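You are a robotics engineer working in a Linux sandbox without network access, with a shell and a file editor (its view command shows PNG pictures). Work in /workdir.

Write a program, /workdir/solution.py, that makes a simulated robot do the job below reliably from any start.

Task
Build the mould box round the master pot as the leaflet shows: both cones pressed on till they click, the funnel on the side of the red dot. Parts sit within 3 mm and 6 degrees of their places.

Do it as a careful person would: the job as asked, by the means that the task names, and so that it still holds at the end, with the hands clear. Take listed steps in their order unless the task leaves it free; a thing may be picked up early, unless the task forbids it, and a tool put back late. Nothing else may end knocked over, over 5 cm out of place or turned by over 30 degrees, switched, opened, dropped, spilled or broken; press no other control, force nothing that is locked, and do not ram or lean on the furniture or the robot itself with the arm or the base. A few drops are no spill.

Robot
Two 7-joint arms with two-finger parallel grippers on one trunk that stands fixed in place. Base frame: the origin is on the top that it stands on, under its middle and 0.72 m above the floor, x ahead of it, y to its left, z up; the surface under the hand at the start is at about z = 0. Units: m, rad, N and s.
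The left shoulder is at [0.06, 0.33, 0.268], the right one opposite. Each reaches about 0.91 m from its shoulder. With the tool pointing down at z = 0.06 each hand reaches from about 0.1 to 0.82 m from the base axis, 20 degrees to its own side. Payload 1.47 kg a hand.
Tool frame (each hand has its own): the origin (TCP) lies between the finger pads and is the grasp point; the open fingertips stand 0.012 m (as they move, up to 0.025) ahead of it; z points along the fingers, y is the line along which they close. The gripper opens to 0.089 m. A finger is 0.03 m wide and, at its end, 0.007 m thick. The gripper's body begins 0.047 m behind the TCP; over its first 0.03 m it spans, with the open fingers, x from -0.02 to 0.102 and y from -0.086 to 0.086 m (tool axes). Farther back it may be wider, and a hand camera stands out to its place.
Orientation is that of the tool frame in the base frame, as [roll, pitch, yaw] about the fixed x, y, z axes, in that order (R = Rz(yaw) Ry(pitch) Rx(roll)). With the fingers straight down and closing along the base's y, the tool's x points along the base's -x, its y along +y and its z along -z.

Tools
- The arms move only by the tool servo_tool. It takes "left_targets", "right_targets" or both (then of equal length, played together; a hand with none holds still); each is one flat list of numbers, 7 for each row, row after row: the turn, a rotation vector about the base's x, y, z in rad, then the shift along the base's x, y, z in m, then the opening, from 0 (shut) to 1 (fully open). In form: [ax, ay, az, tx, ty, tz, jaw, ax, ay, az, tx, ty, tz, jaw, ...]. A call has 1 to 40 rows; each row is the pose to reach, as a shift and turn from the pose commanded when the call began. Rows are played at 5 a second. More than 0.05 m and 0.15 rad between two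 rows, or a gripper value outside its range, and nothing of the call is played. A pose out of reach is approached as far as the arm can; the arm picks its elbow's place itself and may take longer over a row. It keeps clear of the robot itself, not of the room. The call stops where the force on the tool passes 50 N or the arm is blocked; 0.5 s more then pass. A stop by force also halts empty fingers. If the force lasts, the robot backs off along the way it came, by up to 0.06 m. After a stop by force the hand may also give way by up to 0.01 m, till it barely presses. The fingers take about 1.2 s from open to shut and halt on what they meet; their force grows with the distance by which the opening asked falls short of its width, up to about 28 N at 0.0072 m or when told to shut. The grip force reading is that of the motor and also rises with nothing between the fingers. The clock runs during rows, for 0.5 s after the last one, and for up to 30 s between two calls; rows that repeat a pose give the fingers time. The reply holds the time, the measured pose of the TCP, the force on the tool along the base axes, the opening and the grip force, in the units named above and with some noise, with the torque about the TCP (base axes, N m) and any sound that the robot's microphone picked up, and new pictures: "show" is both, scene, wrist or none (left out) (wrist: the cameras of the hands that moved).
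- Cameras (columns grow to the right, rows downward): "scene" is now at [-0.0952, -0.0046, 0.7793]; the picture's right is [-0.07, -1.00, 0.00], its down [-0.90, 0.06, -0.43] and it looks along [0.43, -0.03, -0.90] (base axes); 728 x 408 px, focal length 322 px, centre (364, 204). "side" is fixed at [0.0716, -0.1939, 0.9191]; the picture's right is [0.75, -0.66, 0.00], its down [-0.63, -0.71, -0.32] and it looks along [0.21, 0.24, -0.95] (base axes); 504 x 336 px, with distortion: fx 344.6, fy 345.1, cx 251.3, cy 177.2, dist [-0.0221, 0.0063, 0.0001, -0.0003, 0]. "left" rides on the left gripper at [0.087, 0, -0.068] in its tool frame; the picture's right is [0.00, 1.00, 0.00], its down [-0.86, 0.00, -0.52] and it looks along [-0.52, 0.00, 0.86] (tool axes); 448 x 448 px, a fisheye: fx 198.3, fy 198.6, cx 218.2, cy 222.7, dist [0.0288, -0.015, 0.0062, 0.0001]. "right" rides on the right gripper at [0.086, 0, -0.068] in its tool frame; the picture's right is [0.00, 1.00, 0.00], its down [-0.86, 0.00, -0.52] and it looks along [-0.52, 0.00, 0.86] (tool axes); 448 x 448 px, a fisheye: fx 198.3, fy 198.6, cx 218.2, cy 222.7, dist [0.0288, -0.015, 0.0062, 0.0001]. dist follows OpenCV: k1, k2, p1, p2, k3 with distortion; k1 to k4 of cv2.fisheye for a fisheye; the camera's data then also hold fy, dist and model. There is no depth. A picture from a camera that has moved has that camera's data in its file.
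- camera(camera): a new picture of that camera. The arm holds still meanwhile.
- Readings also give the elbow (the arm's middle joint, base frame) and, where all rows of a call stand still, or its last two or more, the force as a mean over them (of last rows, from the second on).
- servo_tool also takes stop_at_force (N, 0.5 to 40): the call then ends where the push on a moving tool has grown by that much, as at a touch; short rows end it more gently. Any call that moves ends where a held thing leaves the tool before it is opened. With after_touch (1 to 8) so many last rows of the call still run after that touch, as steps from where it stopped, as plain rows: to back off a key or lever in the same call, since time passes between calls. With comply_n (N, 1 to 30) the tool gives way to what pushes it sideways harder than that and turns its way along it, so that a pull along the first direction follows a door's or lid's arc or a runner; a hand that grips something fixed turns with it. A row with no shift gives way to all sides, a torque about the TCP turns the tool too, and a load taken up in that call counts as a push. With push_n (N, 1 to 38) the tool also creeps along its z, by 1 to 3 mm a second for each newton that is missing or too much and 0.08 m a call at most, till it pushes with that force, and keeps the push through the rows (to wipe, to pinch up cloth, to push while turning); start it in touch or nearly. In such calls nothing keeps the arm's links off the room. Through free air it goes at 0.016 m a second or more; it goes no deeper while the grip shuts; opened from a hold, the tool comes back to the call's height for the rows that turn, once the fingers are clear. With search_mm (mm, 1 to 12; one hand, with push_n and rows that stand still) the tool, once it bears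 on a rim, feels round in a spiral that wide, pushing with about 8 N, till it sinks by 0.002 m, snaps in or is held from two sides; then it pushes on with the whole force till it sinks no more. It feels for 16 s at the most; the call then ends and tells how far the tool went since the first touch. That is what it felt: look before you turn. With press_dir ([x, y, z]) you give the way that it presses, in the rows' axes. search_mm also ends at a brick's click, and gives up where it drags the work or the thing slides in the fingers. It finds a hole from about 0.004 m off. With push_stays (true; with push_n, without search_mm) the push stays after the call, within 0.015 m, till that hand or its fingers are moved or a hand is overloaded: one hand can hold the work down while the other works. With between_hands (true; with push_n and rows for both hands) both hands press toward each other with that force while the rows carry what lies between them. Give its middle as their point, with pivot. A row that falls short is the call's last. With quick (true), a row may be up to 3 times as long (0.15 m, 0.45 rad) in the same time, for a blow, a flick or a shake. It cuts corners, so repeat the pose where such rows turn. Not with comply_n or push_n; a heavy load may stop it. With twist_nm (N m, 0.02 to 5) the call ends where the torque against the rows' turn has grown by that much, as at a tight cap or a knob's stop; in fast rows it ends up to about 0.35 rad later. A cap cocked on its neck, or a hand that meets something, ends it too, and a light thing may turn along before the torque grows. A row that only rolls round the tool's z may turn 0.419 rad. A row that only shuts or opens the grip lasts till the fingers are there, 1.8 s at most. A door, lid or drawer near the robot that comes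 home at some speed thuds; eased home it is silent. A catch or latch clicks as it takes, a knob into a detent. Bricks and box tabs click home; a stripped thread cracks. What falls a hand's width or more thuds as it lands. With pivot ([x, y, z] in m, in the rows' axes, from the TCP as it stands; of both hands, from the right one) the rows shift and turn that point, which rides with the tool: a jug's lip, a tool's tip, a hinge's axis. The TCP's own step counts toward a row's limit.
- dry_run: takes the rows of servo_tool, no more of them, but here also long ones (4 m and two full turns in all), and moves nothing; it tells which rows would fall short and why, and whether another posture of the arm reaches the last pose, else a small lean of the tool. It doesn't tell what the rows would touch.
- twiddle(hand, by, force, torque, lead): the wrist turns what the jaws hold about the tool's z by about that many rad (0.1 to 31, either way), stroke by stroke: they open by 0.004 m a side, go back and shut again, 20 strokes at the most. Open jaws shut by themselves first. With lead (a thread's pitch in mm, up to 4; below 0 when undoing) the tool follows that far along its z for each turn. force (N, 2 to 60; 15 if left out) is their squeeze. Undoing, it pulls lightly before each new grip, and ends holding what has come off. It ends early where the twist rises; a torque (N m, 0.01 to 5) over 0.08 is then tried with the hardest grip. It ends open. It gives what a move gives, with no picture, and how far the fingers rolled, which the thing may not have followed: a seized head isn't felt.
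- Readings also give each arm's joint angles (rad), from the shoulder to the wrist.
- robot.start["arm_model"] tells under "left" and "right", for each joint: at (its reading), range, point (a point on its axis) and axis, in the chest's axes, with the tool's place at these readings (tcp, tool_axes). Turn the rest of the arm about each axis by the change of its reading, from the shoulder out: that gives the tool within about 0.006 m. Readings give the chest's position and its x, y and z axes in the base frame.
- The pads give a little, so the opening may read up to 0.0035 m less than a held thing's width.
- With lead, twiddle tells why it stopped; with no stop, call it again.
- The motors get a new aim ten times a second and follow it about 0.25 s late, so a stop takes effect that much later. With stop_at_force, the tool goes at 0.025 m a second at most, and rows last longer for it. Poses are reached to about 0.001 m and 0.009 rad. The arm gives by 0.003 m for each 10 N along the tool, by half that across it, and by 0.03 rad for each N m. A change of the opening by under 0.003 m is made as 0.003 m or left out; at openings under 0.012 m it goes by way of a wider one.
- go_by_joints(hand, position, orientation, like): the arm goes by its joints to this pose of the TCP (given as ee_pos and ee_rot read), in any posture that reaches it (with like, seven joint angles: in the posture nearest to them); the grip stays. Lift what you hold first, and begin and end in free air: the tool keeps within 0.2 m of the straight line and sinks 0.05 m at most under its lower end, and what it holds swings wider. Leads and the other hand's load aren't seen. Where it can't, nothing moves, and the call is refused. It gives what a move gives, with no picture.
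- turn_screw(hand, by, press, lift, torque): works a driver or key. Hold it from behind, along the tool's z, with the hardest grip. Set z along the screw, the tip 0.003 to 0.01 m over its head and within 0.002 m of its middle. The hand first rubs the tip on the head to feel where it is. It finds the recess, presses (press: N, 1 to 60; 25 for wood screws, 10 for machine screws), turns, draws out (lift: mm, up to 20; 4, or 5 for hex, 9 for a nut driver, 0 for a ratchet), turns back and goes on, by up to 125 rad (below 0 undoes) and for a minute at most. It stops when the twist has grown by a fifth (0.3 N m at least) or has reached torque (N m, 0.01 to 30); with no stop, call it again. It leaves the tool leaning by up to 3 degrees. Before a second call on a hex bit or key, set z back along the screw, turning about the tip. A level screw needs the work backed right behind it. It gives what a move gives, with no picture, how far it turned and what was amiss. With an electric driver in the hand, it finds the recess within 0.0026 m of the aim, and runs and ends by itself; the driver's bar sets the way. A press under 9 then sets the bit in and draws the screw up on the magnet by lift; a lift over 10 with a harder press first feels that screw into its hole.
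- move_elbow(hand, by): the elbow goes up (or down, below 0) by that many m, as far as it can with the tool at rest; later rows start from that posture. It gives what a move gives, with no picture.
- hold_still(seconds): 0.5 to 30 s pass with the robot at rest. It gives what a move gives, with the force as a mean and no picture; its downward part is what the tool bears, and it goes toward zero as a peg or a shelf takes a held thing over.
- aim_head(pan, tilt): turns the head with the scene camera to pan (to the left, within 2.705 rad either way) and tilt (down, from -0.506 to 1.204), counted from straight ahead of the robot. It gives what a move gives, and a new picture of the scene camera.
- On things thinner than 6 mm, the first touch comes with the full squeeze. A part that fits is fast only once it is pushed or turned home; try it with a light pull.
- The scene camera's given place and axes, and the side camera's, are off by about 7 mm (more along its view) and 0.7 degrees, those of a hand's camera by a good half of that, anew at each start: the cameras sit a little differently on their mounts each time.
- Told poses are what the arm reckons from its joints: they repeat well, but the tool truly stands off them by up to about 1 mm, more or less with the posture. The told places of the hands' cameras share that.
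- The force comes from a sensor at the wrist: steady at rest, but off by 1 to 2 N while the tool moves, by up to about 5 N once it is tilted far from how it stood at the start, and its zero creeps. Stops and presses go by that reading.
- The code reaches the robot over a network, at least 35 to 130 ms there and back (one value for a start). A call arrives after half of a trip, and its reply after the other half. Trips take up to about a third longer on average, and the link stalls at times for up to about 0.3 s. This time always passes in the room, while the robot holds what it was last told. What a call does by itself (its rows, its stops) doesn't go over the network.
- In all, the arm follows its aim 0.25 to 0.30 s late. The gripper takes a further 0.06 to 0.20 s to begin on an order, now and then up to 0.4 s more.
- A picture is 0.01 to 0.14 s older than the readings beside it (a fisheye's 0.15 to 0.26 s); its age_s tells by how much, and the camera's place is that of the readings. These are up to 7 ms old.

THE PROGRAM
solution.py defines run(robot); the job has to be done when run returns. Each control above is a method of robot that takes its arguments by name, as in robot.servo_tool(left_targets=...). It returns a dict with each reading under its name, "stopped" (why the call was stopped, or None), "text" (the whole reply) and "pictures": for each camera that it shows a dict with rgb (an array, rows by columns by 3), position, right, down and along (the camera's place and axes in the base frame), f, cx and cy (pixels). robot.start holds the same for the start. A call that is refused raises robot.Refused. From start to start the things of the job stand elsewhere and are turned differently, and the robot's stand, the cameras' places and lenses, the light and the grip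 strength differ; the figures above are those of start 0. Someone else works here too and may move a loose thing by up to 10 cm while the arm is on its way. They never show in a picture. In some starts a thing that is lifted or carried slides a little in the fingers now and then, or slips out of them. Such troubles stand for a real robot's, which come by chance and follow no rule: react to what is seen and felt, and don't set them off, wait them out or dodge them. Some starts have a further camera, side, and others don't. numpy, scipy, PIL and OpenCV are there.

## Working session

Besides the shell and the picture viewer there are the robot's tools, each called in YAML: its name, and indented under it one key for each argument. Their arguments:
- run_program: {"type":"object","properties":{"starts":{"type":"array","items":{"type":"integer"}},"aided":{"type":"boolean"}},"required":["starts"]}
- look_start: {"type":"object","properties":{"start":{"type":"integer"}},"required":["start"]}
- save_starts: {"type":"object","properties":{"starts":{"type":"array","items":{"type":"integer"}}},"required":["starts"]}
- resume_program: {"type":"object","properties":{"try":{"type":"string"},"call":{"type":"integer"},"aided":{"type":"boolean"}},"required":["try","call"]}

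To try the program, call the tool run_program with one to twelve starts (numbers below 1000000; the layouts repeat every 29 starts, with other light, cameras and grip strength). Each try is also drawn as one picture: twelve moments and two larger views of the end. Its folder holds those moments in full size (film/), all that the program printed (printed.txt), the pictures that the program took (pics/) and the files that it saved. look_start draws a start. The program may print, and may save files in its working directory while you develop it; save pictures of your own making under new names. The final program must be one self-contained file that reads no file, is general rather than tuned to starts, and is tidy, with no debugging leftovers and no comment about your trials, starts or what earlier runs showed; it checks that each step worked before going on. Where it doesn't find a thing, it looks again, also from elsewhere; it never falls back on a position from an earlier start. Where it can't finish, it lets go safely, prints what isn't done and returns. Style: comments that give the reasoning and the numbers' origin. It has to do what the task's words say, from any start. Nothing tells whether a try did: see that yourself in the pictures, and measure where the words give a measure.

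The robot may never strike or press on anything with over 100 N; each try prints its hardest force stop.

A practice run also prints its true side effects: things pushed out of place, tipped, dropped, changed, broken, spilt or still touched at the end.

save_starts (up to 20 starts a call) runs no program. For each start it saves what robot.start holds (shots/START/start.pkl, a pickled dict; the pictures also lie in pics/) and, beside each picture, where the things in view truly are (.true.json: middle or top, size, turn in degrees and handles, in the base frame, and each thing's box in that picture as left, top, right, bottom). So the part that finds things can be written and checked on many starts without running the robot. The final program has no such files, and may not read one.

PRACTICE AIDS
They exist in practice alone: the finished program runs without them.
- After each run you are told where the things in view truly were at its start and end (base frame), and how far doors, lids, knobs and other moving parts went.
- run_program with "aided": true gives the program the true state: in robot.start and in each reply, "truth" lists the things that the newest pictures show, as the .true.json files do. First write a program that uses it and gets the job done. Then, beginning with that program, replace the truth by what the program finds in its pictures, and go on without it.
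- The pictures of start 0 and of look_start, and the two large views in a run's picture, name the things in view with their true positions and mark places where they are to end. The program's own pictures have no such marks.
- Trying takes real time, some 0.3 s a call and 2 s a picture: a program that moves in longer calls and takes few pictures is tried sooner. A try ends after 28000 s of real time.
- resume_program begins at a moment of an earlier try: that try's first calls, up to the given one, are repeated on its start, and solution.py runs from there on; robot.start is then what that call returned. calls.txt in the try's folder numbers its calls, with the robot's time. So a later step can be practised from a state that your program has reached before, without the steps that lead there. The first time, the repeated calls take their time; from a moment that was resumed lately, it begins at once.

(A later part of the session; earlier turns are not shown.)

```bash
cd /workdir && cat src/c_arm.py src/c_bench.py
```

```text
# --------------------------------------------------------------------------- the arms

class Trouble(Exception):
    """Something did not go as planned; the message says what."""


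class Link:
    """The robot and its latest readings."""

    def __init__(self, robot):
        self.robot, self.readings = robot, dict(robot.start)
        self.clicked = False        # a cone was heard to snap on, and not to pop off since

    def call(self, control, **arguments):
        try:
            reply = getattr(self.robot, control)(**arguments)
        except self.robot.Refused as refusal:
            raise Trouble(f"{control} was refused ({refusal})") from refusal
        if control != "dry_run":
            self.readings.update(reply)
        heard = str(reply.get("heard"))
        self.clicked = "snap" in heard or self.clicked and "pop" not in heard
        trace_call(self, control, arguments, reply)  #DBG
        return reply

    def picture(self, camera):
        return self.call("camera", camera=camera)["pictures"][camera]


ROW_SHIFT, ROW_TURN, MOST_ROWS = 0.04, 0.125, 40     # a row may make 0.05 m and 0.15 rad at most
HAND_CAMERA = frame((0.0865, 0, -0.068), (0, -31.1 * DEG, 0)) @ spot(yaw=np.pi / 2)     # as described
# From the arm model: shoulder to elbow to wrist, the angle of the forearm's axis to that line,
# and the way on from the wrist, first across the tool's z and then along it, to the TCP.
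UPPER_ARM, FOREARM, FOREARM_CRANK, WRIST_LINK, WRIST_BEHIND = 0.298, 0.351, 12.7 * DEG, 0.076, 0.247

# A held part: its pose in the tool frame, and the fingers' opening when they took it.
Load = namedtuple("Load", "shape held width")


def line(start, end, shift=ROW_SHIFT, turn=ROW_TURN):
    """Poses from just after `start` to `end`, a row apart."""
    count = max(1, int(np.ceil((apart(start, end) / (shift, turn)).max())))
    return [between(start, end, (k + 1) / count) for k in range(count)]


class Arm:
    """One arm, moved by absolute poses, with its fingers and its camera."""

    def __init__(self, link, name):
        self.link, self.name = link, name
        self.side = 1 if name == "left" else -1
        self.shoulder = np.array([0.06, 0.33 * self.side, 0.268])
        # Parked, the hand is beside the work, above everything on the table, and out of the
        # scene camera's way.
        self.park = tool_pose((0.19, 0.68 * self.side, 0.34), 1.2 * self.side)
        self.mount = HAND_CAMERA
        self.jaw = 1.0
        self.aim = None         # the pose last commanded, unless a stop has replaced it
        self.load = None

    def reading(self, key):
        return np.array(self.link.readings[f"{self.name}_{key}"], float)

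    @property
    def pose(self):
        return frame(self.reading("ee_pos"), Rotation.from_euler("xyz", self.reading("ee_rot")).as_rotvec())

    @property
    def opening(self):
        return float(self.reading("opening"))

    def rows(self, base, path):
        """The servo's flat list; turns beyond half a turn carry on without a jump."""
        rows, last = [], np.zeros(3)
        for pose in path:
            turn = turn_between(base, pose)
            last = min(turn, turn - 2 * np.pi * unit(turn), key=lambda choice: norm(choice - last))
            rows += [*last, *(pose[:3, 3] - base[:3, 3]), self.jaw]
        return {f"{self.name}_targets": [float(number) for number in rows]}

    def play(self, path, **options):
        """Follow poses that are a row apart; returns why it stopped, if it did."""
        base = self.pose
        if self.aim is not None and apart(self.aim, base)[0] > 2 * MM:
            # Rows count from the commanded pose, which lies deeper while the tool presses.
            base, path = self.aim, line(self.aim, path[0]) + path[1:]
        while path:
            count = sum(1 for _ in itertools.takewhile(lambda pose: apart(base, pose)[1] < 2.8, path[:MOST_ROWS]))
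            reply = self.link.call("servo_tool", **self.rows(base, path[:count]), **options)
            base, path = path[count - 1], path[count:]
            stopped = reply["stopped"] or ("out of reach" if "out of reach" in reply["text"] else None)
            self.aim = None if stopped else base
            if self.load and (abs(self.opening - self.load.width) > 3 * MM or "left the tool" in str(stopped)):
                raise Trouble("it slipped")
            if stopped:
                return stopped
        return None

    def follow(self, path):
        """Move through free air, where any stop is a mishap."""
        stopped = self.play(path)
        if apart(self.pose, path[-1])[0] > (0.003 if stopped else 0.01):
            raise Trouble(f"the {self.name} arm did not get there ({stopped})")

    def move(self, target, shift=ROW_SHIFT):
        self.follow(line(self.pose, target, shift))

    def settle(self, target):
        """Friction leaves the arm up to a millimetre off, as its readings show: make that up."""
        for _ in range(3):
            if (apart(self.pose, target) < (0.3 * MM, 0.003)).all():
                break
            self.move(target)

    def feel(self, target, force, shift=3 * MM):
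        """Move slowly till the target or a touch; tells whether it touched."""
        return bool(self.play(line(self.pose, target, shift), stop_at_force=force))

    def grip(self, opening):
        self.jaw = float(np.clip(opening / FULL_OPENING, 0, 1))
        self.play([self.pose] * 2)

    def look(self):
        """A picture from this hand; it waits a moment, as pictures are up to 0.26 s old."""
        self.play([self.pose])
        trace_look(self)  #DBG
        return View(self.link.picture(self.name), self.pose, self.mount, self.opening)

    def reaches(self, *legs):
        """Ask the robot whether it could follow some paths in turn from where it stands."""
        stride = sum(map(len, legs)) // (MOST_ROWS - len(legs)) + 1
        path = [pose for leg in legs for pose in leg[::-stride][::-1]]
        try:
            return "every row is in reach" in self.link.call("dry_run", **self.rows(self.pose, path))["text"]
        except Trouble:
            return False

    def is_wound_up(self):
        """Whether the servo has let the elbow sink aside or flipped the wrist."""
        _, _, upper_twist, _, twist, bend, _ = self.reading("joint angles")
        _, plain_twist, *_ = self.posture(self.pose)
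        return abs(upper_twist) > 1.1 or abs(twist * -self.side - plain_twist) > 1.2 or bend < 0.1

    def unwind(self):
        """Go to the parking pose by the joints, into the posture with the elbow straight up."""
        self.aim = None
        self.link.call("go_by_joints", hand=self.name, position=self.park[:3, 3].tolist(),
                       orientation=Rotation.from_matrix(self.park[:3, :3]).as_euler("xyz").tolist(),
                       like=[-1.2, -0.36, 0, 2.08, 0, 1.42, 0])

    def polar(self, tool):
        """A tool pose as radius and bearing from the shoulder, height, roll, and two leans.

        The roll is the heading less the bearing.  It is about what the last joint has to
        give, so a move that changes it evenly never winds that joint past its stop.
        """
        offset, fingers = tool[:3, 3] - self.shoulder, tool[:3, 2]
        lean = unit(np.cross(fingers, UP)) * np.arccos(np.clip(-fingers[2], -1, 1))
        heading = azimuth((frame(turn=-lean) @ tool)[:3, 0])
        return np.array([norm(offset[:2]), azimuth(offset), tool[2, 3], wrap(heading - azimuth(offset)),
                         *carry(spot(yaw=-heading), lean)[:2]])

    def swing(self, start, end):
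        """Poses a row apart on an arc round the shoulder."""
        first, last = self.polar(start), self.polar(end)
        if apart(start, self.pose)[1] < 1e-6:       # near half a turn, only the joint tells which way round
            joint = self.side * self.reading("joint angles")[6]
            first[3] = joint + wrap(first[3] - joint)
        poses = []
        for radius, bearing, height, roll, *lean in np.linspace(first, last, 60):
            position = self.shoulder * (1, 1, 0) + radius * level(bearing) + UP * height
            poses.append(spot(*position, bearing + roll) @ frame(turn=(*lean, 0)) @ FINGERS_DOWN)
        rows = np.cumsum([0] + [(apart(*pair) / (ROW_SHIFT, ROW_TURN)).max() for pair in zip(poses, poses[1:])])
        marks = np.interp(np.linspace(0, rows[-1], int(rows[-1]) + 2)[1:], rows, np.arange(60))
        return [between(poses[int(mark)], poses[min(int(mark) + 1, 59)], mark % 1) for mark in marks]

    def posture(self, tool):
        """The arm with its elbow up: the wrist's place from the shoulder, and the last three joints."""
        fingers = tool[:3, 2]
        wrist = last_joint = carry(tool, -UP * WRIST_BEHIND) - self.shoulder
        for _ in range(3):
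            reach, out = norm(wrist), level(azimuth(wrist))
            cosine = (reach ** 2 + FOREARM ** 2 - UPPER_ARM ** 2) / (2 * reach * FOREARM)
            slope = np.arcsin(wrist[2] / reach) - np.arccos(np.clip(cosine, -1, 1)) - FOREARM_CRANK
            forearm = out * np.cos(slope) + UP * np.sin(slope)
            link = unit(forearm - (forearm @ fingers) * fingers)
            wrist = last_joint - WRIST_LINK * link
        hinge, elbow = unit(np.cross(forearm, fingers)), np.cross(UP, out)
        twist = np.arctan2(np.cross(elbow, hinge) @ forearm, elbow @ hinge)
        return wrist, twist, np.arccos(forearm @ fingers), np.arctan2(link @ tool[:3, 1], link @ tool[:3, 0])

    def strain(self, tool):
        """How awkward a pose is: 0 is easy, from 3 on it is hardly reached.

        The wrist can be 0.14 to 0.65 m from the shoulder, its joints end at about 3 rad, it
        flips when straight, and the hand has to keep off the trunk and the other arm's pedestal.
        """
        wrist, twist, bend, roll = self.posture(tool)
        hand = carry(tool, -UP * np.array([[0], [0.12], [WRIST_BEHIND]]))[:, :2]
        excess = [(norm(wrist) - 0.6) / 0.02, (0.19 - norm(wrist)) / 0.02, (0.15 - norm(wrist[:2])) / 0.03,
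                  (abs(twist) - 1.6) / 0.25, (0.6 - bend) / 0.2, (bend - 2.1) / 0.15, (abs(roll) - 2.2) / 0.25,
                  (0.26 - norm(hand - self.shoulder[:2] * (1, -1)).min()) / 0.03, (0.17 - norm(hand[2])) / 0.03]
        return np.maximum(excess, 0).sum()


# --------------------------------------------------------------------------- the map

# How well a loose thing is known: as a patch of colour, by a fit, or by a fit from above.
# From the side, a lying cone can have the outline of a standing one.
GLIMPSED, FITTED, SURE = range(3)


class Loose:
    """A loose thing as last seen."""

    def __init__(self, shape, pose, grade=GLIMPSED):
        self.shape, self.pose, self.grade = shape, pose, grade

    @property
    def centre(self):
        return carry(self.pose, colour_centre(self.shape))


KIT = {LONG_WALL: 2, SHORT_WALL: 2, POT: 1, BRIDGE: 1, FUNNEL: 1, CONE: 2, PIN: 1, HOLDER: 1}
# Things that show a part's colour too, if only as a fringe.
ALIKE = {PIN: (RACK, LONG_WALL), HOLDER: (RACK, LONG_WALL, PIN), BRIDGE: (POT, *WALLS), LONG_WALL: (PIN,)}
# Pads and fingers are steered by close measurement and may pass nearer than the rest.
LEEWAY = np.array([5, 5, 3, 3] + [0] * 9) * MM
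LEAST_ROOM = 5.5 * MM
LEAST_MERIT = 0.28      # right fits have 0.4 to 0.9, fits to something else about 0.2


class Bench:
    """What is known of the table: the fixed things, the parts built in, the loose things."""

    def __init__(self):
        self.plate = self.rack = self.leaflet = None
        self.built = {}         # by step: (shape, its pose in the plate's frame)
        self.loose = []
        self.tumbled = set()    # the shapes of which one may lie in any way at all

    def on_plate(self):
        """What stands on the plate, in its frame."""
        return [(BOSS, np.eye(4)), *((PEG, peg) for peg in PEGS), *self.built.values()]

    def things(self, without=None):
        """Everything as (shape, pose)."""
        things = [(COLUMN, spot(x, y)) for x, y in ((0, 0), (0.06, 0.33), (0.06, -0.33))]
        if self.plate is not None:
            things += [(PLATE, self.plate), *((shape, self.plate @ seat) for shape, seat in self.on_plate())]
        if self.rack is not None:
            things.append((RACK, self.rack))
        if self.leaflet is not None:
            things.append((LEAFLET, self.leaflet @ LEAFLET_SHEET))
        return things + [(thing.shape, thing.pose) for thing in self.loose if thing is not without]

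    def of(self, shape):
        return [thing for thing in self.loose if thing.shape is shape]

    def free_slots(self, shape):
        """The poses in the rack's empty slots for a wall."""
        slots = [self.rack @ slot for wall, slot in RACK_SLOTS if wall is shape]
        return [slot for slot in slots
                if all(apart(thing.pose, slot)[0] > 0.02 or thing.grade < SURE for thing in self.of(shape))]

    def gaps(self, pose, boxes, things):
        """How far each of some boxes is from the table and from the things."""
        gaps, back = np.minimum(lowest_points(pose, boxes), AMPLE), inverse(pose)
        for shape, place in things:
            if box_distances(boxes, carry(back @ place, shape.middle)).min() < shape.radius + AMPLE:
                gaps = np.minimum(gaps, clearances(inverse(place) @ pose, boxes, shape.skin))
        return gaps

    def crowding(self, tool, opening, things):
        """A cost that grows as the gripper nears things: 0 with room to spare, inf without room."""
        room = self.gaps(tool, gripper_boxes(opening), things) + LEEWAY
        return np.inf if room.min() < LEAST_ROOM else np.maximum(1 - room / 0.014, 0).sum() * 2

    def floor_under(self, point):
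        """The height of the level surface at a point: table, plate, boss or rack."""
        levels = [shape.high[2] for shape, pose in ((PLATE, self.plate), (BOSS, self.plate), (RACK, self.rack))
                  if pose is not None and (np.abs(carry(inverse(pose), point)[:2]) < shape.high[:2]).all()]
        return max(levels, default=0.0)

    def blobs(self, view, shape):
        """The patches of a part's colour that nothing well known accounts for."""
        known = [thing for thing in self.things() if thing[0] in (LEAFLET, *ALIKE.get(shape, ()))]
        known += [(other, self.plate @ seat) for other, seat in (RED_DOT, *self.built.values())
                  if other.tint == shape.tint]
        known += [(shape, thing.pose) for thing in self.of(shape) if thing.grade == SURE]
        height = carry(resting(shape, RESTS[shape][0], 0), colour_centre(shape))[2]
        blobs = view.blobs(shape.tint, height, *np.array(AREAS[shape]) * 1e-4, known)
        # Beyond these bounds lie the floor, the neighbouring kit and the side table.
        return [blob for blob in blobs
                if abs(blob[:, 1].mean() - self.plate[1, 3]) < 0.47 and -0.03 < blob[:, 0].mean() < 0.75]

    def survey(self, view):
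        """Bring the loose things up to date with a picture."""
        for shape, count in KIT.items():
            if shape in WALLS and shape not in self.tumbled:
                continue
            self.loose = [thing for thing in self.loose if not (thing.shape is shape and self.misses(view, thing))]
            for blob in sorted(self.blobs(view, shape), key=len):
                new = self.sighting(view, shape, blob)
                same = [old for old in self.of(shape)
                        if old.grade < SURE and norm(new.centre - old.centre) < max(shape.radius * 0.6, 0.014)]
                if all(new.grade >= old.grade for old in same):
                    self.loose = [thing for thing in self.loose if thing not in same] + [new]
            # With all parts of a kind accounted for, older fits and mere glimpses are mistakes.
            count -= sum(other is shape for other, _ in self.built.values())
            ranked = sorted(self.of(shape)[::-1], key=lambda thing: -thing.grade)
            if sum(thing.grade > GLIMPSED for thing in ranked) >= count:
                self.loose = [thing for thing in self.loose if thing not in ranked[count:]]

    def sighting(self, view, shape, blob):
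        """Fit a patch that is near and well inside the picture; just note any other."""
        pixels = view.pixels(blob)
        floor = self.floor_under(view.on_level(pixels.mean(0), 0.025))
        pose = resting(shape, RESTS[shape][0], azimuth(np.linalg.eigh(np.cov(blob[:, :2].T))[1][:, 1]), floor)
        centre = carry(pose, colour_centre(shape))
        glimpse = Loose(shape, shifted(pose, view.on_level(pixels.mean(0), centre[2]) - centre))
        ring = glimpse.centre + 0.7 * shape.radius * np.array([level(k * np.pi / 4) for k in range(8)])
        if (shape in WALLS or view.bend is None or not view.shows(ring).all()
                or norm(glimpse.centre - view.eye) > 0.15 + 4 * shape.radius):
            return glimpse
        fit = identify(view, shape, blob, floor, self.round_about(shape))
        if fit.merit < LEAST_MERIT:
            return glimpse
        steep = unit(view.eye - glimpse.centre)[2] > np.cos(22 * DEG) and shape not in self.tumbled
        if steep: trace_fit("sure", fit)  #DBG
        return Loose(shape, fit.pose, SURE if steep else FITTED)

    def round_about(self, shape):
        """Everything but the loose things that might be the very part that is being looked for."""
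        doubtful = [thing.pose for thing in self.loose
                    if thing.grade == GLIMPSED or thing.shape is shape and thing.grade < SURE]
        return [thing for thing in self.things() if not any(thing[1] is pose for pose in doubtful)]

    def misses(self, view, thing):
        """Whether a close picture gives a clear sight of a thing's place, and hardly of its colour."""
        if view.bend is None or norm(thing.centre - view.eye) > 0.3:
            return False
        skin = thing.shape.skin[coloured(thing.shape, thing.shape.skin)]
        points = carry(thing.pose, 0.7 * skin[::len(skin) // 40 + 1] + 0.3 * colour_centre(thing.shape))
        clear = view.shows(points)
        for shape, pose in self.things(without=thing):
            clear &= ~shape.blocks(carry(inverse(pose), view.eye), carry(inverse(pose), points))
        return clear.mean() > 0.5 and view.sample(view.mask(thing.shape.tint), points[None, clear]).mean() < 0.15
```

```bash
cd /workdir && cat src/d_hands.py
```

```text
# --------------------------------------------------------------------------- ways to take a part

# Where the pads pinch a part: the point (x, z) between them, the part's axis along which they
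# close, and the width there (mm).  First those with which it can be built in, then those that
# only serve to move it aside or to hand it over.
PINCHES = {CONE: ([(0, 10, "y", 15)], []),
           POT: ([(0, 24, "y", 51)], []),
           PIN: ([(0, 50, "y", 20)], [(0, 18, "y", 6.6)]),
           FUNNEL: ([(0, 36, "y", 40)], []),
           BRIDGE: ([(x, 16, "y", 34) for x in (0, 15, -15, 30, -30)], [(x, 16, "z", 16) for x in (20, -20)]),
           LONG_WALL: ([(x, 70, "y", 6) for x in (0, 15, -15, 28, -28)],
                       [(0, 14, "y", 6), (58, 20, "y", 6), (-58, 20, "y", 6), (20, 42, "z", 84), (-20, 42, "z", 84)]),
           SHORT_WALL: ([(x, 64, "y", 6) for x in (0, 12, -12, 26, -26)],
                        [(0, 14, "y", 6), (49, 63, "y", 6), (-49, 63, "y", 6), (28, 42, "z", 84), (-28, 42, "z", 84)])}
# That point's place on the pads (along their x and back from the tip, mm) and the tilts of the
# tool (degrees, the best first), for a part that stands, or lies and is to be stood up.
STANDING = {CONE: (0, 4, [0, 15]), LONG_WALL: (0, 12, [0, 20, -15, 40]), SHORT_WALL: (0, 10, [0, 20, -15, 40])}
LYING = {CONE: (-10, 6, [-5, 0, 5]), PIN: (-7, 8, [-13, -7, 0, 7]), FUNNEL: (0, 9, [-10, 0, -20, 10]),
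         POT: (0, 12, [-20, -10, -28])}
HEADINGS = np.arange(0, 360, 15) * DEG
SPARE = 16 * MM         # the open fingers leave this much more than a part's width
HOVER = 0.06            # from here a hand looks at the part before it goes down to it

Grasp = namedtuple("Grasp", "cost tool width opening")


def lies(pose):
    return abs(pose[2, 2]) < 0.7


def closing_lines(shape, pose, axis, anyhow):
    """The directions along which the fingers may close; a steep one would put a finger underneath."""
    if shape is CONE and anyhow:        # it is about as long as it is thick
        return map(level, HEADINGS)
    if shape.spun:
        lines = [pose[:3, :3] @ level(angle) for angle in HEADINGS]
    else:
        lines = [sign * pose[:3, "xyz".index(axis)] for sign in (1, -1)]
    return [line for line in lines if abs(line[2]) < (0.85 if not shape.spun else 0.3 if anyhow else 0.2)]


def grasps(shape, pose, floor, anyhow=False):
    """Ways to take a part as it rests; `anyhow` adds those with which it can't be built in."""
    best_pad, from_tip, tilts = (LYING if lies(pose) else STANDING).get(shape, (0, 9, [0, 20, -15, 40]))
    pinches, pads = PINCHES[shape][0], [best_pad]
    if anyhow:
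        pinches, best_pad, tilts = pinches + PINCHES[shape][1], 0, [0, 25, -15, 45]
        pads = [0, 4, -4, 8, -8, 12, -12] if shape is CONE else [0, 9, -9]
    for x, z, axis, width in pinches:
        point, width = carry(pose, np.array([x, 0, z]) * MM), width * MM
        for across in closing_lines(shape, pose, axis, anyhow):
            if shape is CONE and anyhow:
                width = np.ptp(carry(pose, shape.ridges[:, 0]) @ across)
            down = unit(across * across[2] - UP)
            square = frame(point, Rotation.from_matrix(np.array([np.cross(across, down), across, down]).T).as_rotvec())
            for (rank, tilt), pad in itertools.product(enumerate(tilts), pads):
                tool = square @ frame(turn=(0, tilt * DEG, 0)) @ frame((-pad * MM, 0, from_tip * MM - tip_ahead(width)))
                cost = 0.5 * rank + abs(x) / 25 + abs(pad - best_pad) / 20 + 4 * abs(across[2])
                for spare, extra in ((SPARE, 0), (SPARE / 2, 1.5)):
                    opening = min(width + spare, FULL_OPENING)
                    tips = min(lowest_points(tool, gripper_boxes(gap)[:2]).min() for gap in (width, opening))
                    lift = max(0, floor + 1.5 * MM - tips) / -down[2]
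                    if lift < (from_tip - 3 * shape.spun) * MM:     # the pads must pass a round part's middle
                        yield Grasp(cost + extra, backed(tool, lift), width, opening)


def takeovers(shape, giver, width):
    """The grasps, in a part's frame, that keep clear of a gripper that holds it."""
    for grasp in sorted(grasps(shape, np.eye(4), -1), key=lambda grasp: grasp.cost):
        if grasp.opening > grasp.width + 0.9 * SPARE and all(
                gap_between((raised(grasp.tool, back), grasp.opening), (giver, width + 6 * MM)) > 3.5 * MM
                for back in (0, 0.015, 0.03, 0.05)):
            yield grasp


def all_round(pose):
    """A round part's pose at each heading."""
    return [turned(pose, UP * heading, pose[:3, 3]) for heading in HEADINGS]


# --------------------------------------------------------------------------- getting about

class Mover:
    """Both arms, and how they get about among the things of the bench."""

    def __init__(self, robot):
        self.link = Link(robot)
        self.arms = [Arm(self.link, name) for name in ("left", "right")]
        self.bench = Bench()

    def other(self, arm):
        return self.arms[arm is self.arms[0]]

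    def is_clear(self, tool, opening, load, things):
        bodies = [(tool, gripper_boxes(opening))] + ([(tool @ load.held, load.shape.box)] if load else [])
        return all(self.bench.gaps(*body, things).min() >= 0.012 for body in bodies)

    def routes(self, arm, start, end, opening, load, things):
        """Clear ways to a pose, as low as may be: straight up, round the shoulder, straight down."""
        lowest = max(start[2, 3], end[2, 3])
        for detour in (False, True):
            for height in np.arange(lowest, max(lowest, 0.36) + 0.01, 0.025):
                corners = [raised(pose, height - pose[2, 3]) for pose in (start, end)]
                if detour:      # out in front, well away from the trunk
                    corners.insert(1, tool_pose((0.33, 0.1 * arm.side, height), -0.7 * arm.side))
                arc = [pose for pair in zip(corners, corners[1:]) for pose in arm.swing(*pair)]
                if all(self.is_clear(pose, opening, load, things) for pose in arc):
                    # The corners are repeated, as the arm lags and would cut them.
                    yield [*line(start, corners[0]), corners[0], *arc, corners[-1], *line(corners[-1], end)]
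                    break

    def way_to(self, arm, end, opening, things, *then):
        """A clear path to a pose from which the arm could also follow some further paths, or None."""
        return next((path for path in self.routes(arm, arm.pose, end, opening, arm.load, things)
                     if arm.reaches(path, *then)), None)

    def park(self, arm):
        if apart(arm.pose, arm.park)[0] > 0.02:
            path = self.way_to(arm, arm.park, arm.opening, self.bench.things())
            if path:
                arm.follow(path)
            else:
                arm.feel(raised(arm.pose, max(0, 0.3 - arm.pose[2, 3])), 10, 5 * MM)
                if arm.pose[2, 3] < 0.2:
                    raise Trouble(f"the {arm.name} arm has no clear way out")
        if apart(arm.pose, arm.park)[0] > 0.02 or arm.is_wound_up():
            trace("unwind", arm.name, arm.reading("joint angles"))  #DBG
            arm.unwind()

    def make_way(self, arm):
        """One arm works at a time, and it begins in a plain posture."""
        self.park(self.other(arm))
        if not arm.load and arm.is_wound_up():
            self.park(arm)

    def effort(self, arm, tool):
        """The cost of a pose to an arm: its strain, and a little for the way there."""
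        here, there = arm.polar(arm.pose), arm.polar(tool)
        return arm.strain(tool) + 0.2 * abs(here[3] - there[3]) + 1.5 * apart(arm.pose, tool)[0]

    def go_to_best(self, arms, tools, hover, opening, costs=0):
        """Go to above the best of some tool poses; returns the arm and that pose's index."""
        things = self.bench.things()
        costs = np.add(costs, [self.bench.crowding(tool, opening, things) for tool in tools])
        options = [(self.effort(arm, tool) + costs[k], k, arm) for arm in arms for k, tool in enumerate(tools)]
        for cost, k, arm in sorted(options, key=lambda option: option[0])[:24]:
            if cost < np.inf:
                self.make_way(arm)
                above = raised(tools[k], hover)
                path = self.way_to(arm, above, opening, things, line(above, tools[k]))
                if path:
                    arm.follow(path)
                    return arm, k
        raise Trouble("no clear pose is in reach")

    def go_over(self, point, height):
        """Bring a hand's camera over a point; returns the arm."""
        tools = [tool_pose(point + UP * (height + more) - level(heading) * 0.065, heading)
                 for heading in HEADINGS[::2] for more in (0, 0.04, 0.08)]
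        return self.go_to_best(self.arms, tools, 0, FULL_OPENING, [0, 2, 4] * 12)[0]

    def look(self, arm):
        view = arm.look()
        self.bench.survey(view)
        trace_view(self, view)  #DBG
        return view

    def look_round(self, arm, point, height):
        """Pictures of a point from three sides, or as many as can be reached."""
        views, bearing = [], azimuth(point - arm.shoulder)
        for roll, rise in ((1.7, 0), (0, 0.05), (-1.7, 0)):
            tools = [tool_pose(point + UP * (height + rise + more) - level(heading) * 0.02, heading)
                     for heading in bearing + roll + np.array([0, 0.3, -0.3]) for more in (0, 0.04)]
            with contextlib.suppress(Trouble):
                self.go_to_best([arm], tools, 0, FULL_OPENING, [0, 2] * 3)
                views.append(arm.look())
        return views


# --------------------------------------------------------------------------- finding parts

class Finder(Mover):
    """Finds a part and makes sure how it lies."""

    def __init__(self, robot):
        super().__init__(robot)
        self.mirages = []       # places where a close look showed no such part

    def searches(self, shape):
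        """Look farther each time: with the scene camera, then with the hands all over the table."""
        yield
        self.bench.tumbled.add(shape)
        for arm in self.arms:
            self.park(arm)
        self.bench.survey(View(self.link.picture("scene")))
        yield
        middle = self.bench.plate[:3, 3]
        for point in [middle, *(np.array([x, middle[1] + y, 0]) for x, side in ((0.17, 1), (0.42, -1))
                                for y in np.array([-0.33, -0.11, 0.11, 0.33]) * side)]:
            with contextlib.suppress(Trouble):
                self.look(self.go_over(point, 0.16))
            yield
        self.mirages = []

    def locate(self, shape):
        """The part of a kind to take next: one that has fallen, else a well known one near the plate."""
        bench = self.bench
        sign = 1 if shape in bench.tumbled else -1
        for _ in self.searches(shape):
            things = [thing for thing in bench.of(shape)
                      if thing.grade == SURE or all(norm(thing.centre - place) > 0.02 for place in self.mirages)]
            if things:
                return min(things, key=lambda thing: (sign * (thing.grade > (FITTED if sign > 0 else GLIMPSED)),
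                                                      norm(thing.centre - bench.plate[:3, 3])))
        raise Trouble("it was not found")

    def examine(self, thing, seats):
        """Make sure of a thing by a look from above; of one that may have tumbled, from all sides."""
        bench, shape = self.bench, thing.shape
        if thing.grade == SURE:
            return thing
        height = 0.12 if shape in WALLS else 0.06
        for more in (0, 0.03):
            arm = self.go_over(thing.centre, height + more)
            view = self.look(arm)
            near = [other for other in bench.of(shape) if other.grade < SURE or norm(other.centre - view.eye) < 0.22]
            if not near:
                raise Trouble("it is no longer where it was")
            thing = min(near, key=lambda other: norm(other.centre - thing.centre) + (other.grade == SURE) * (shape in bench.tumbled))
            if thing.grade == SURE:
                return thing
            if shape in bench.tumbled and unit(view.eye - thing.centre)[2] > 0.9:
                break
        views, blobs = [], []
        for view in [view, *self.look_round(arm, thing.centre, height + 0.02)]:
            line_of_sight = unit(thing.centre - view.eye)
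            near = [blob for blob in bench.blobs(view, shape)
                    if norm(np.cross(blob - view.eye, line_of_sight)).min() < 0.6 * shape.radius + 0.015]
            if near:
                views.append(view)
                blobs.append(np.vstack(near))
        likely = [*seats, *bench.free_slots(shape), *([thing.pose] if thing.grade == FITTED else [])]
        likely = [pose for pose in likely if norm(carry(pose, colour_centre(shape)) - thing.centre) < 0.08]
        fit = identify_tumbled(views, blobs, shape, likely, bench.round_about(shape)) if len(views) > 1 else None
        if fit: trace_fit("tumbled", fit)  #DBG
        if not fit or fit.merit < LEAST_MERIT * 0.7:
            self.mirages.append(thing.centre)
            bench.loose.remove(thing)
            raise Trouble("it could not be made out")
        thing.pose, thing.grade = fit.pose, SURE
        bench.loose = [other for other in bench.loose if other.grade > GLIMPSED
                       or norm(other.centre - thing.centre) > shape.radius or other.shape is not shape]
        bench.tumbled.discard(shape)
        trace_view(self, view)  #DBG
        return thing


# --------------------------------------------------------------------------- taking and carrying

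MEETING = np.array([0.33, 0, 0.24])     # where the hands meet: clear of trunk, box and leaflet


class Hands(Finder):
    """Takes parts, carries them, and puts them down."""

    def __init__(self, robot):
        super().__init__(robot)
        self.failed = []        # the tool poses of grasps that came to nothing

    def room_for(self, grasp, thing):
        """The crowding of a grasp, with the fingers open and shut."""
        bench = self.bench
        cost = bench.crowding(grasp.tool, grasp.opening, bench.things())
        if cost < np.inf and bench.crowding(grasp.tool, grasp.width, bench.things(without=thing)) == np.inf:
            return np.inf
        return cost + 2 * sum((apart(grasp.tool, tool) < (0.006, 0.2)).all() for tool in self.failed)

    def options(self, thing, goals, anyhow):
        """(cost, arm, grasp, the tool's pose at a goal), the best first.  Without goals, a hand-over follows."""
        bench, others = self.bench, self.bench.things(without=thing)
        picks = [(grasp.cost + room + self.effort(arm, grasp.tool), arm, grasp)
                 for grasp in grasps(thing.shape, thing.pose, bench.floor_under(thing.centre), anyhow)
                 for room in [self.room_for(grasp, thing)] if room < np.inf for arm in self.arms]
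        picks.sort(key=lambda pick: pick[0])
        trace(f"   {len(picks)} picks")  #DBG
        if not goals:
            return ((cost, arm, grasp, None) for cost, arm, grasp in picks[:200]
                    if any(takeovers(thing.shape, inverse(thing.pose) @ grasp.tool, grasp.width)))
        options, rooms = [], {}
        for (cost, arm, grasp), goal in itertools.product(picks[:80], goals):
            place = goal @ inverse(thing.pose) @ grasp.tool
            key = arm, np.round(place, 3).tobytes()
            if key not in rooms:        # from below, the camera would not see the seat
                rooms[key] = np.inf if place[2, 0] < -0.5 else bench.crowding(place, grasp.width + SPARE, others)
                rooms[key] += arm.strain(place) if rooms[key] < np.inf else 0
            if rooms[key] < np.inf:
                options.append((cost + rooms[key] + 0.1 * apart(grasp.tool, place)[1], arm, grasp, place))
        return sorted(options, key=lambda option: option[0])

    def plan(self, thing, goals, anyhow):
        """The best way to take a thing: the arm, the grasp, and the path to above it; or None.

        The robot is asked about the whole errand, as the way to one pose decides the posture
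        in which the arm goes on to the next.
        """
        things, others = self.bench.things(), self.bench.things(without=thing)
        refused = []
        for cost, arm, grasp, place in self.options(thing, goals, anyhow):
            if any(other is arm and (apart(pose, tool) < (0.015, 0.25)).all()
                   for other, pose in refused for tool in (grasp.tool, place) if tool is not None):
                continue
            self.make_way(arm)
            above = backed(grasp.tool, HOVER)
            dip = line(above, grasp.tool), line(grasp.tool, raised(above, 0.04))
            free = all(self.bench.crowding(backed(grasp.tool, back), grasp.opening, things) < np.inf
                       for back in (0.01, 0.025, HOVER))
            path = free and self.way_to(arm, above, grasp.opening, things, *dip)
            if path and (place is None or any(
                    arm.reaches(path, *dip, onward, line(onward[-1], place))
                    for onward in self.routes(arm, dip[1][-1], raised(place, HOVER), grasp.width,
                                              Load(thing.shape, inverse(grasp.tool) @ thing.pose, 0), others))):
                trace(f"plan {arm.name} cost {cost:.1f} pick {show(grasp.tool)} open {grasp.opening * 1000:.0f} place {show(place)} refused {len(refused)}")  #DBG
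                return arm, grasp, path
            refused.append((arm, place if path else grasp.tool))
            if len(refused) > 24:
                break
        trace(f"no plan: refused {len(refused)}")  #DBG
        return None

    def take(self, thing, goals, anyhow=False):
        """Pick a thing up in a way that suits one of the goal poses; returns the arm, or None if there is none."""
        plan = self.plan(thing, goals, anyhow)
        if not plan:
            return None
        arm, grasp, path = plan
        arm.jaw = grasp.opening / FULL_OPENING
        arm.follow(path)
        tool = self.refine(arm, thing) @ grasp.tool
        self.failed.append(tool)
        thing.grade = GLIMPSED      # till it is in the hand: a grasp that fails may have moved it
        arm.move(backed(tool, HOVER))
        self.close_on(arm, thing.shape, thing.pose, grasp._replace(tool=tool), backed(tool, 3 * MM))
        self.failed.pop()
        self.bench.loose.remove(thing)
        arm.move(backed(arm.pose, 0.04), 0.015)
        return arm

    def refine(self, arm, thing):
        """Measure a thing from just above its grasp; returns the correction of its pose."""
        view, shape, before = arm.look(), thing.shape, thing.pose
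        if shape in WALLS:      # in the rack it may lean a little
            freedom = dict(shift=(0.003, 0.003, 0.001 if lies(before) else 0.0003), turn=(0.02, 0.003, 0.02),
                           axes=before[:3, :3], creases=True)
        else:
            freedom = dict(shift=(0.003, 0.003, 0), turn=(0, 0, 0.01))
        fit = fit_free([view], shape, before, reaches=[7, 4, 3, 2 if shape in WALLS else 3],
                       others=self.bench.things(without=thing), **freedom)
        trace_fit("found", fit)  #DBG
        if fit.merit < LEAST_MERIT or fit.count < 12:
            thing.grade = GLIMPSED
        thing.pose = fit.pose
        self.bench.survey(view)
        if thing.grade < SURE or thing not in self.bench.loose:
            raise Trouble("it is not as it was")
        return fit.pose @ inverse(before)

    def close_on(self, arm, shape, pose, grasp, near):
        """Feel the way to a grasp, by way of a pose near it, and shut the fingers."""
        if arm.feel(near, 4, 5 * MM):
            raise Trouble("the fingers touched something on the way to it")
        arm.settle(near)
        arm.feel(grasp.tool, 3)
        arm.grip(0)
        trace(f"gripped {arm.opening * 1000:.1f} of {grasp.width * 1000:.0f}; off {np.round((arm.pose - grasp.tool)[:3, 3] * 1000, 1)} F {arm.reading('force')}")  #DBG
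        # The pads give by up to 3.5 mm, and a cone that is taken askew turns straight.
        if not (15 * MM if shape is CONE else grasp.width) - 4.5 * MM < arm.opening < grasp.width + 2.5 * MM:
            arm.grip(grasp.opening)
            raise Trouble("the fingers did not close on it")
        held = inverse(arm.pose) @ pose
        held[1, 3] -= carry(inverse(arm.pose), grasp.tool[:3, 3])[1]      # the fingers centre what they take
        arm.load = Load(shape, held, arm.opening)

    def bring(self, arm, goals, hover):
        """Carry the load to above the best of its goal poses, which is returned."""
        tools = [goal @ inverse(arm.load.held) for goal in goals]
        return goals[self.go_to_best([arm], tools, hover, min(arm.opening + SPARE, FULL_OPENING))[1]]

    def let_go(self, arm, pose):
        """Leave the load at a pose and rise from it; returns it as a loose thing."""
        thing, arm.load = Loose(arm.load.shape, pose), None
        self.bench.loose.append(thing)
        arm.grip(arm.opening + SPARE)
        arm.move(backed(arm.pose, 0.025), 0.01)
        arm.move(raised(arm.pose, HOVER - 0.025))
        return thing

    def put_down(self, arm, goals):
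        """Set the load down gently at one of some poses."""
        goal = self.bring(arm, goals, 0.02)
        touched = arm.feel(raised(goal @ inverse(arm.load.held), -2 * MM), 2, 2 * MM)
        trace("put down", touched, np.round((arm.pose @ arm.load.held - goal)[:3, 3] * 1000, 1))  #DBG
        self.let_go(arm, goal)
        self.look(arm)

    def free_spot(self, shape, pose, without=None):
        """A part's pose, at each heading, where the table has the most room and both arms reach well."""
        bench, centre = self.bench, carry(pose, colour_centre(shape))
        points = np.vstack([carry(place, other.skin[::3]) for other, place in bench.things(without)])
        spots = grid_on((0, bench.plate[1, 3], 0), level(0), level(np.pi / 2), ((0.16, 0.5), (-0.38, 0.1)), 0.02)
        spots = spots[norm(spots - centre) > 0.03]
        room = np.minimum(cKDTree(points[:, :2]).query(spots[:, :2])[0], shape.radius + 0.06)
        target = spots[(room - 0.1 * norm(spots - (0.33, 0, 0))).argmax()]
        pose = shifted(pose, target - (*centre[:2], carry(pose, shape.ridges[:, 0])[:, 2].min()))
        return [turned(pose, UP * heading, target) for heading in HEADINGS]

    def move_aside(self, thing):
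        """Put a thing that can't be taken properly where, and turned so, that it can."""
        poses = self.free_spot(thing.shape, thing.pose, thing)
        others = self.bench.things(without=thing)
        costs = [min((grasp.cost + self.bench.crowding(grasp.tool, grasp.opening, others)
                      + min(arm.strain(grasp.tool) for arm in self.arms)
                      for grasp in grasps(thing.shape, pose, 0) if grasp.tool[:3, 0] @ pose[:3, 2] > -0.7),
                     default=0) for pose in poses]
        goals = [pose for pose, cost in zip(poses, costs) if cost <= min(costs) + 1]
        arm = self.take(thing, goals, anyhow=True)
        if arm:
            self.put_down(arm, goals)
        return bool(arm)

    def meetings(self, giver, goals):
        """(the giver's pose, the part's pose, the taker's grasp in the part's frame), the best first."""
        taker, (shape, held, width), things = self.other(giver), giver.load, self.bench.things()
        takes = []
        for grasp in itertools.islice(takeovers(shape, inverse(held), width), 12):
            takes.append((grasp.cost + min(taker.strain(goal @ grasp.tool)
                                           + self.bench.crowding(goal @ grasp.tool, grasp.opening, things)
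                                           for goal in goals), grasp))
        options = []
        for heading, tilt, roll in itertools.product(HEADINGS, (0, 45, 90), (0, 45, -45, 90, -90)):
            giving = tool_pose(MEETING, heading, tilt * DEG) @ frame(turn=(roll * DEG, 0, 0))
            strain = giver.strain(giving)
            if strain > 2 or giving[1, 2] * giver.side > 0.1 or not self.is_clear(giving, width, giver.load, things):
                continue
            for cost, grasp in takes:       # each hand comes from its own side, and not from below
                taking = giving @ held @ grasp.tool
                if taking[1, 2] * taker.side < 0.1 and taking[2, 2] < 0.2:
                    cost += strain + taker.strain(taking) + giving[2, 2] + taking[2, 2]
                    options.append((cost, giving, giving @ held, grasp))
        return [option[1:] for option in sorted(options, key=lambda option: option[0]) if option[0] < np.inf]

    def hand_over(self, giver, goals):
        """Pass the load to the other hand, which takes it the right way up; returns that arm."""
        taker, shape, things = self.other(giver), giver.load.shape, self.bench.things()
        for giving, pose, grasp in self.meetings(giver, goals)[:24]:
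            path = self.way_to(giver, giving, giver.opening, things)
            if not path:
                continue
            giver.follow(path)
            before = pose @ raised(grasp.tool, 0.08)
            path = self.way_to(taker, before, grasp.opening, [*things, (shape, pose)], line(before, pose @ grasp.tool))
            if path:
                break
        else:
            raise Trouble("the hands can't meet")
        trace("meeting", show(giving), show(pose @ grasp.tool))  #DBG
        taker.jaw = grasp.opening / FULL_OPENING
        taker.follow(path)
        fit = fit_free([giver.look(), taker.look()], shape, pose, 0.003, 0.05, [10, 6, 4, 3])
        trace_fit("handed", fit)  #DBG
        pose = fit.pose if fit.merit > LEAST_MERIT else pose
        taker.move(pose @ raised(grasp.tool, 0.05))
        self.close_on(taker, shape, pose, grasp._replace(tool=pose @ grasp.tool), pose @ raised(grasp.tool, 3 * MM))
        giver.load = None
        giver.grip(giver.opening + SPARE)
        giver.move(giver.pose @ spot(z=-0.05), 0.01)
        giver.move(giver.pose @ spot(z=-0.05))
        return taker
```

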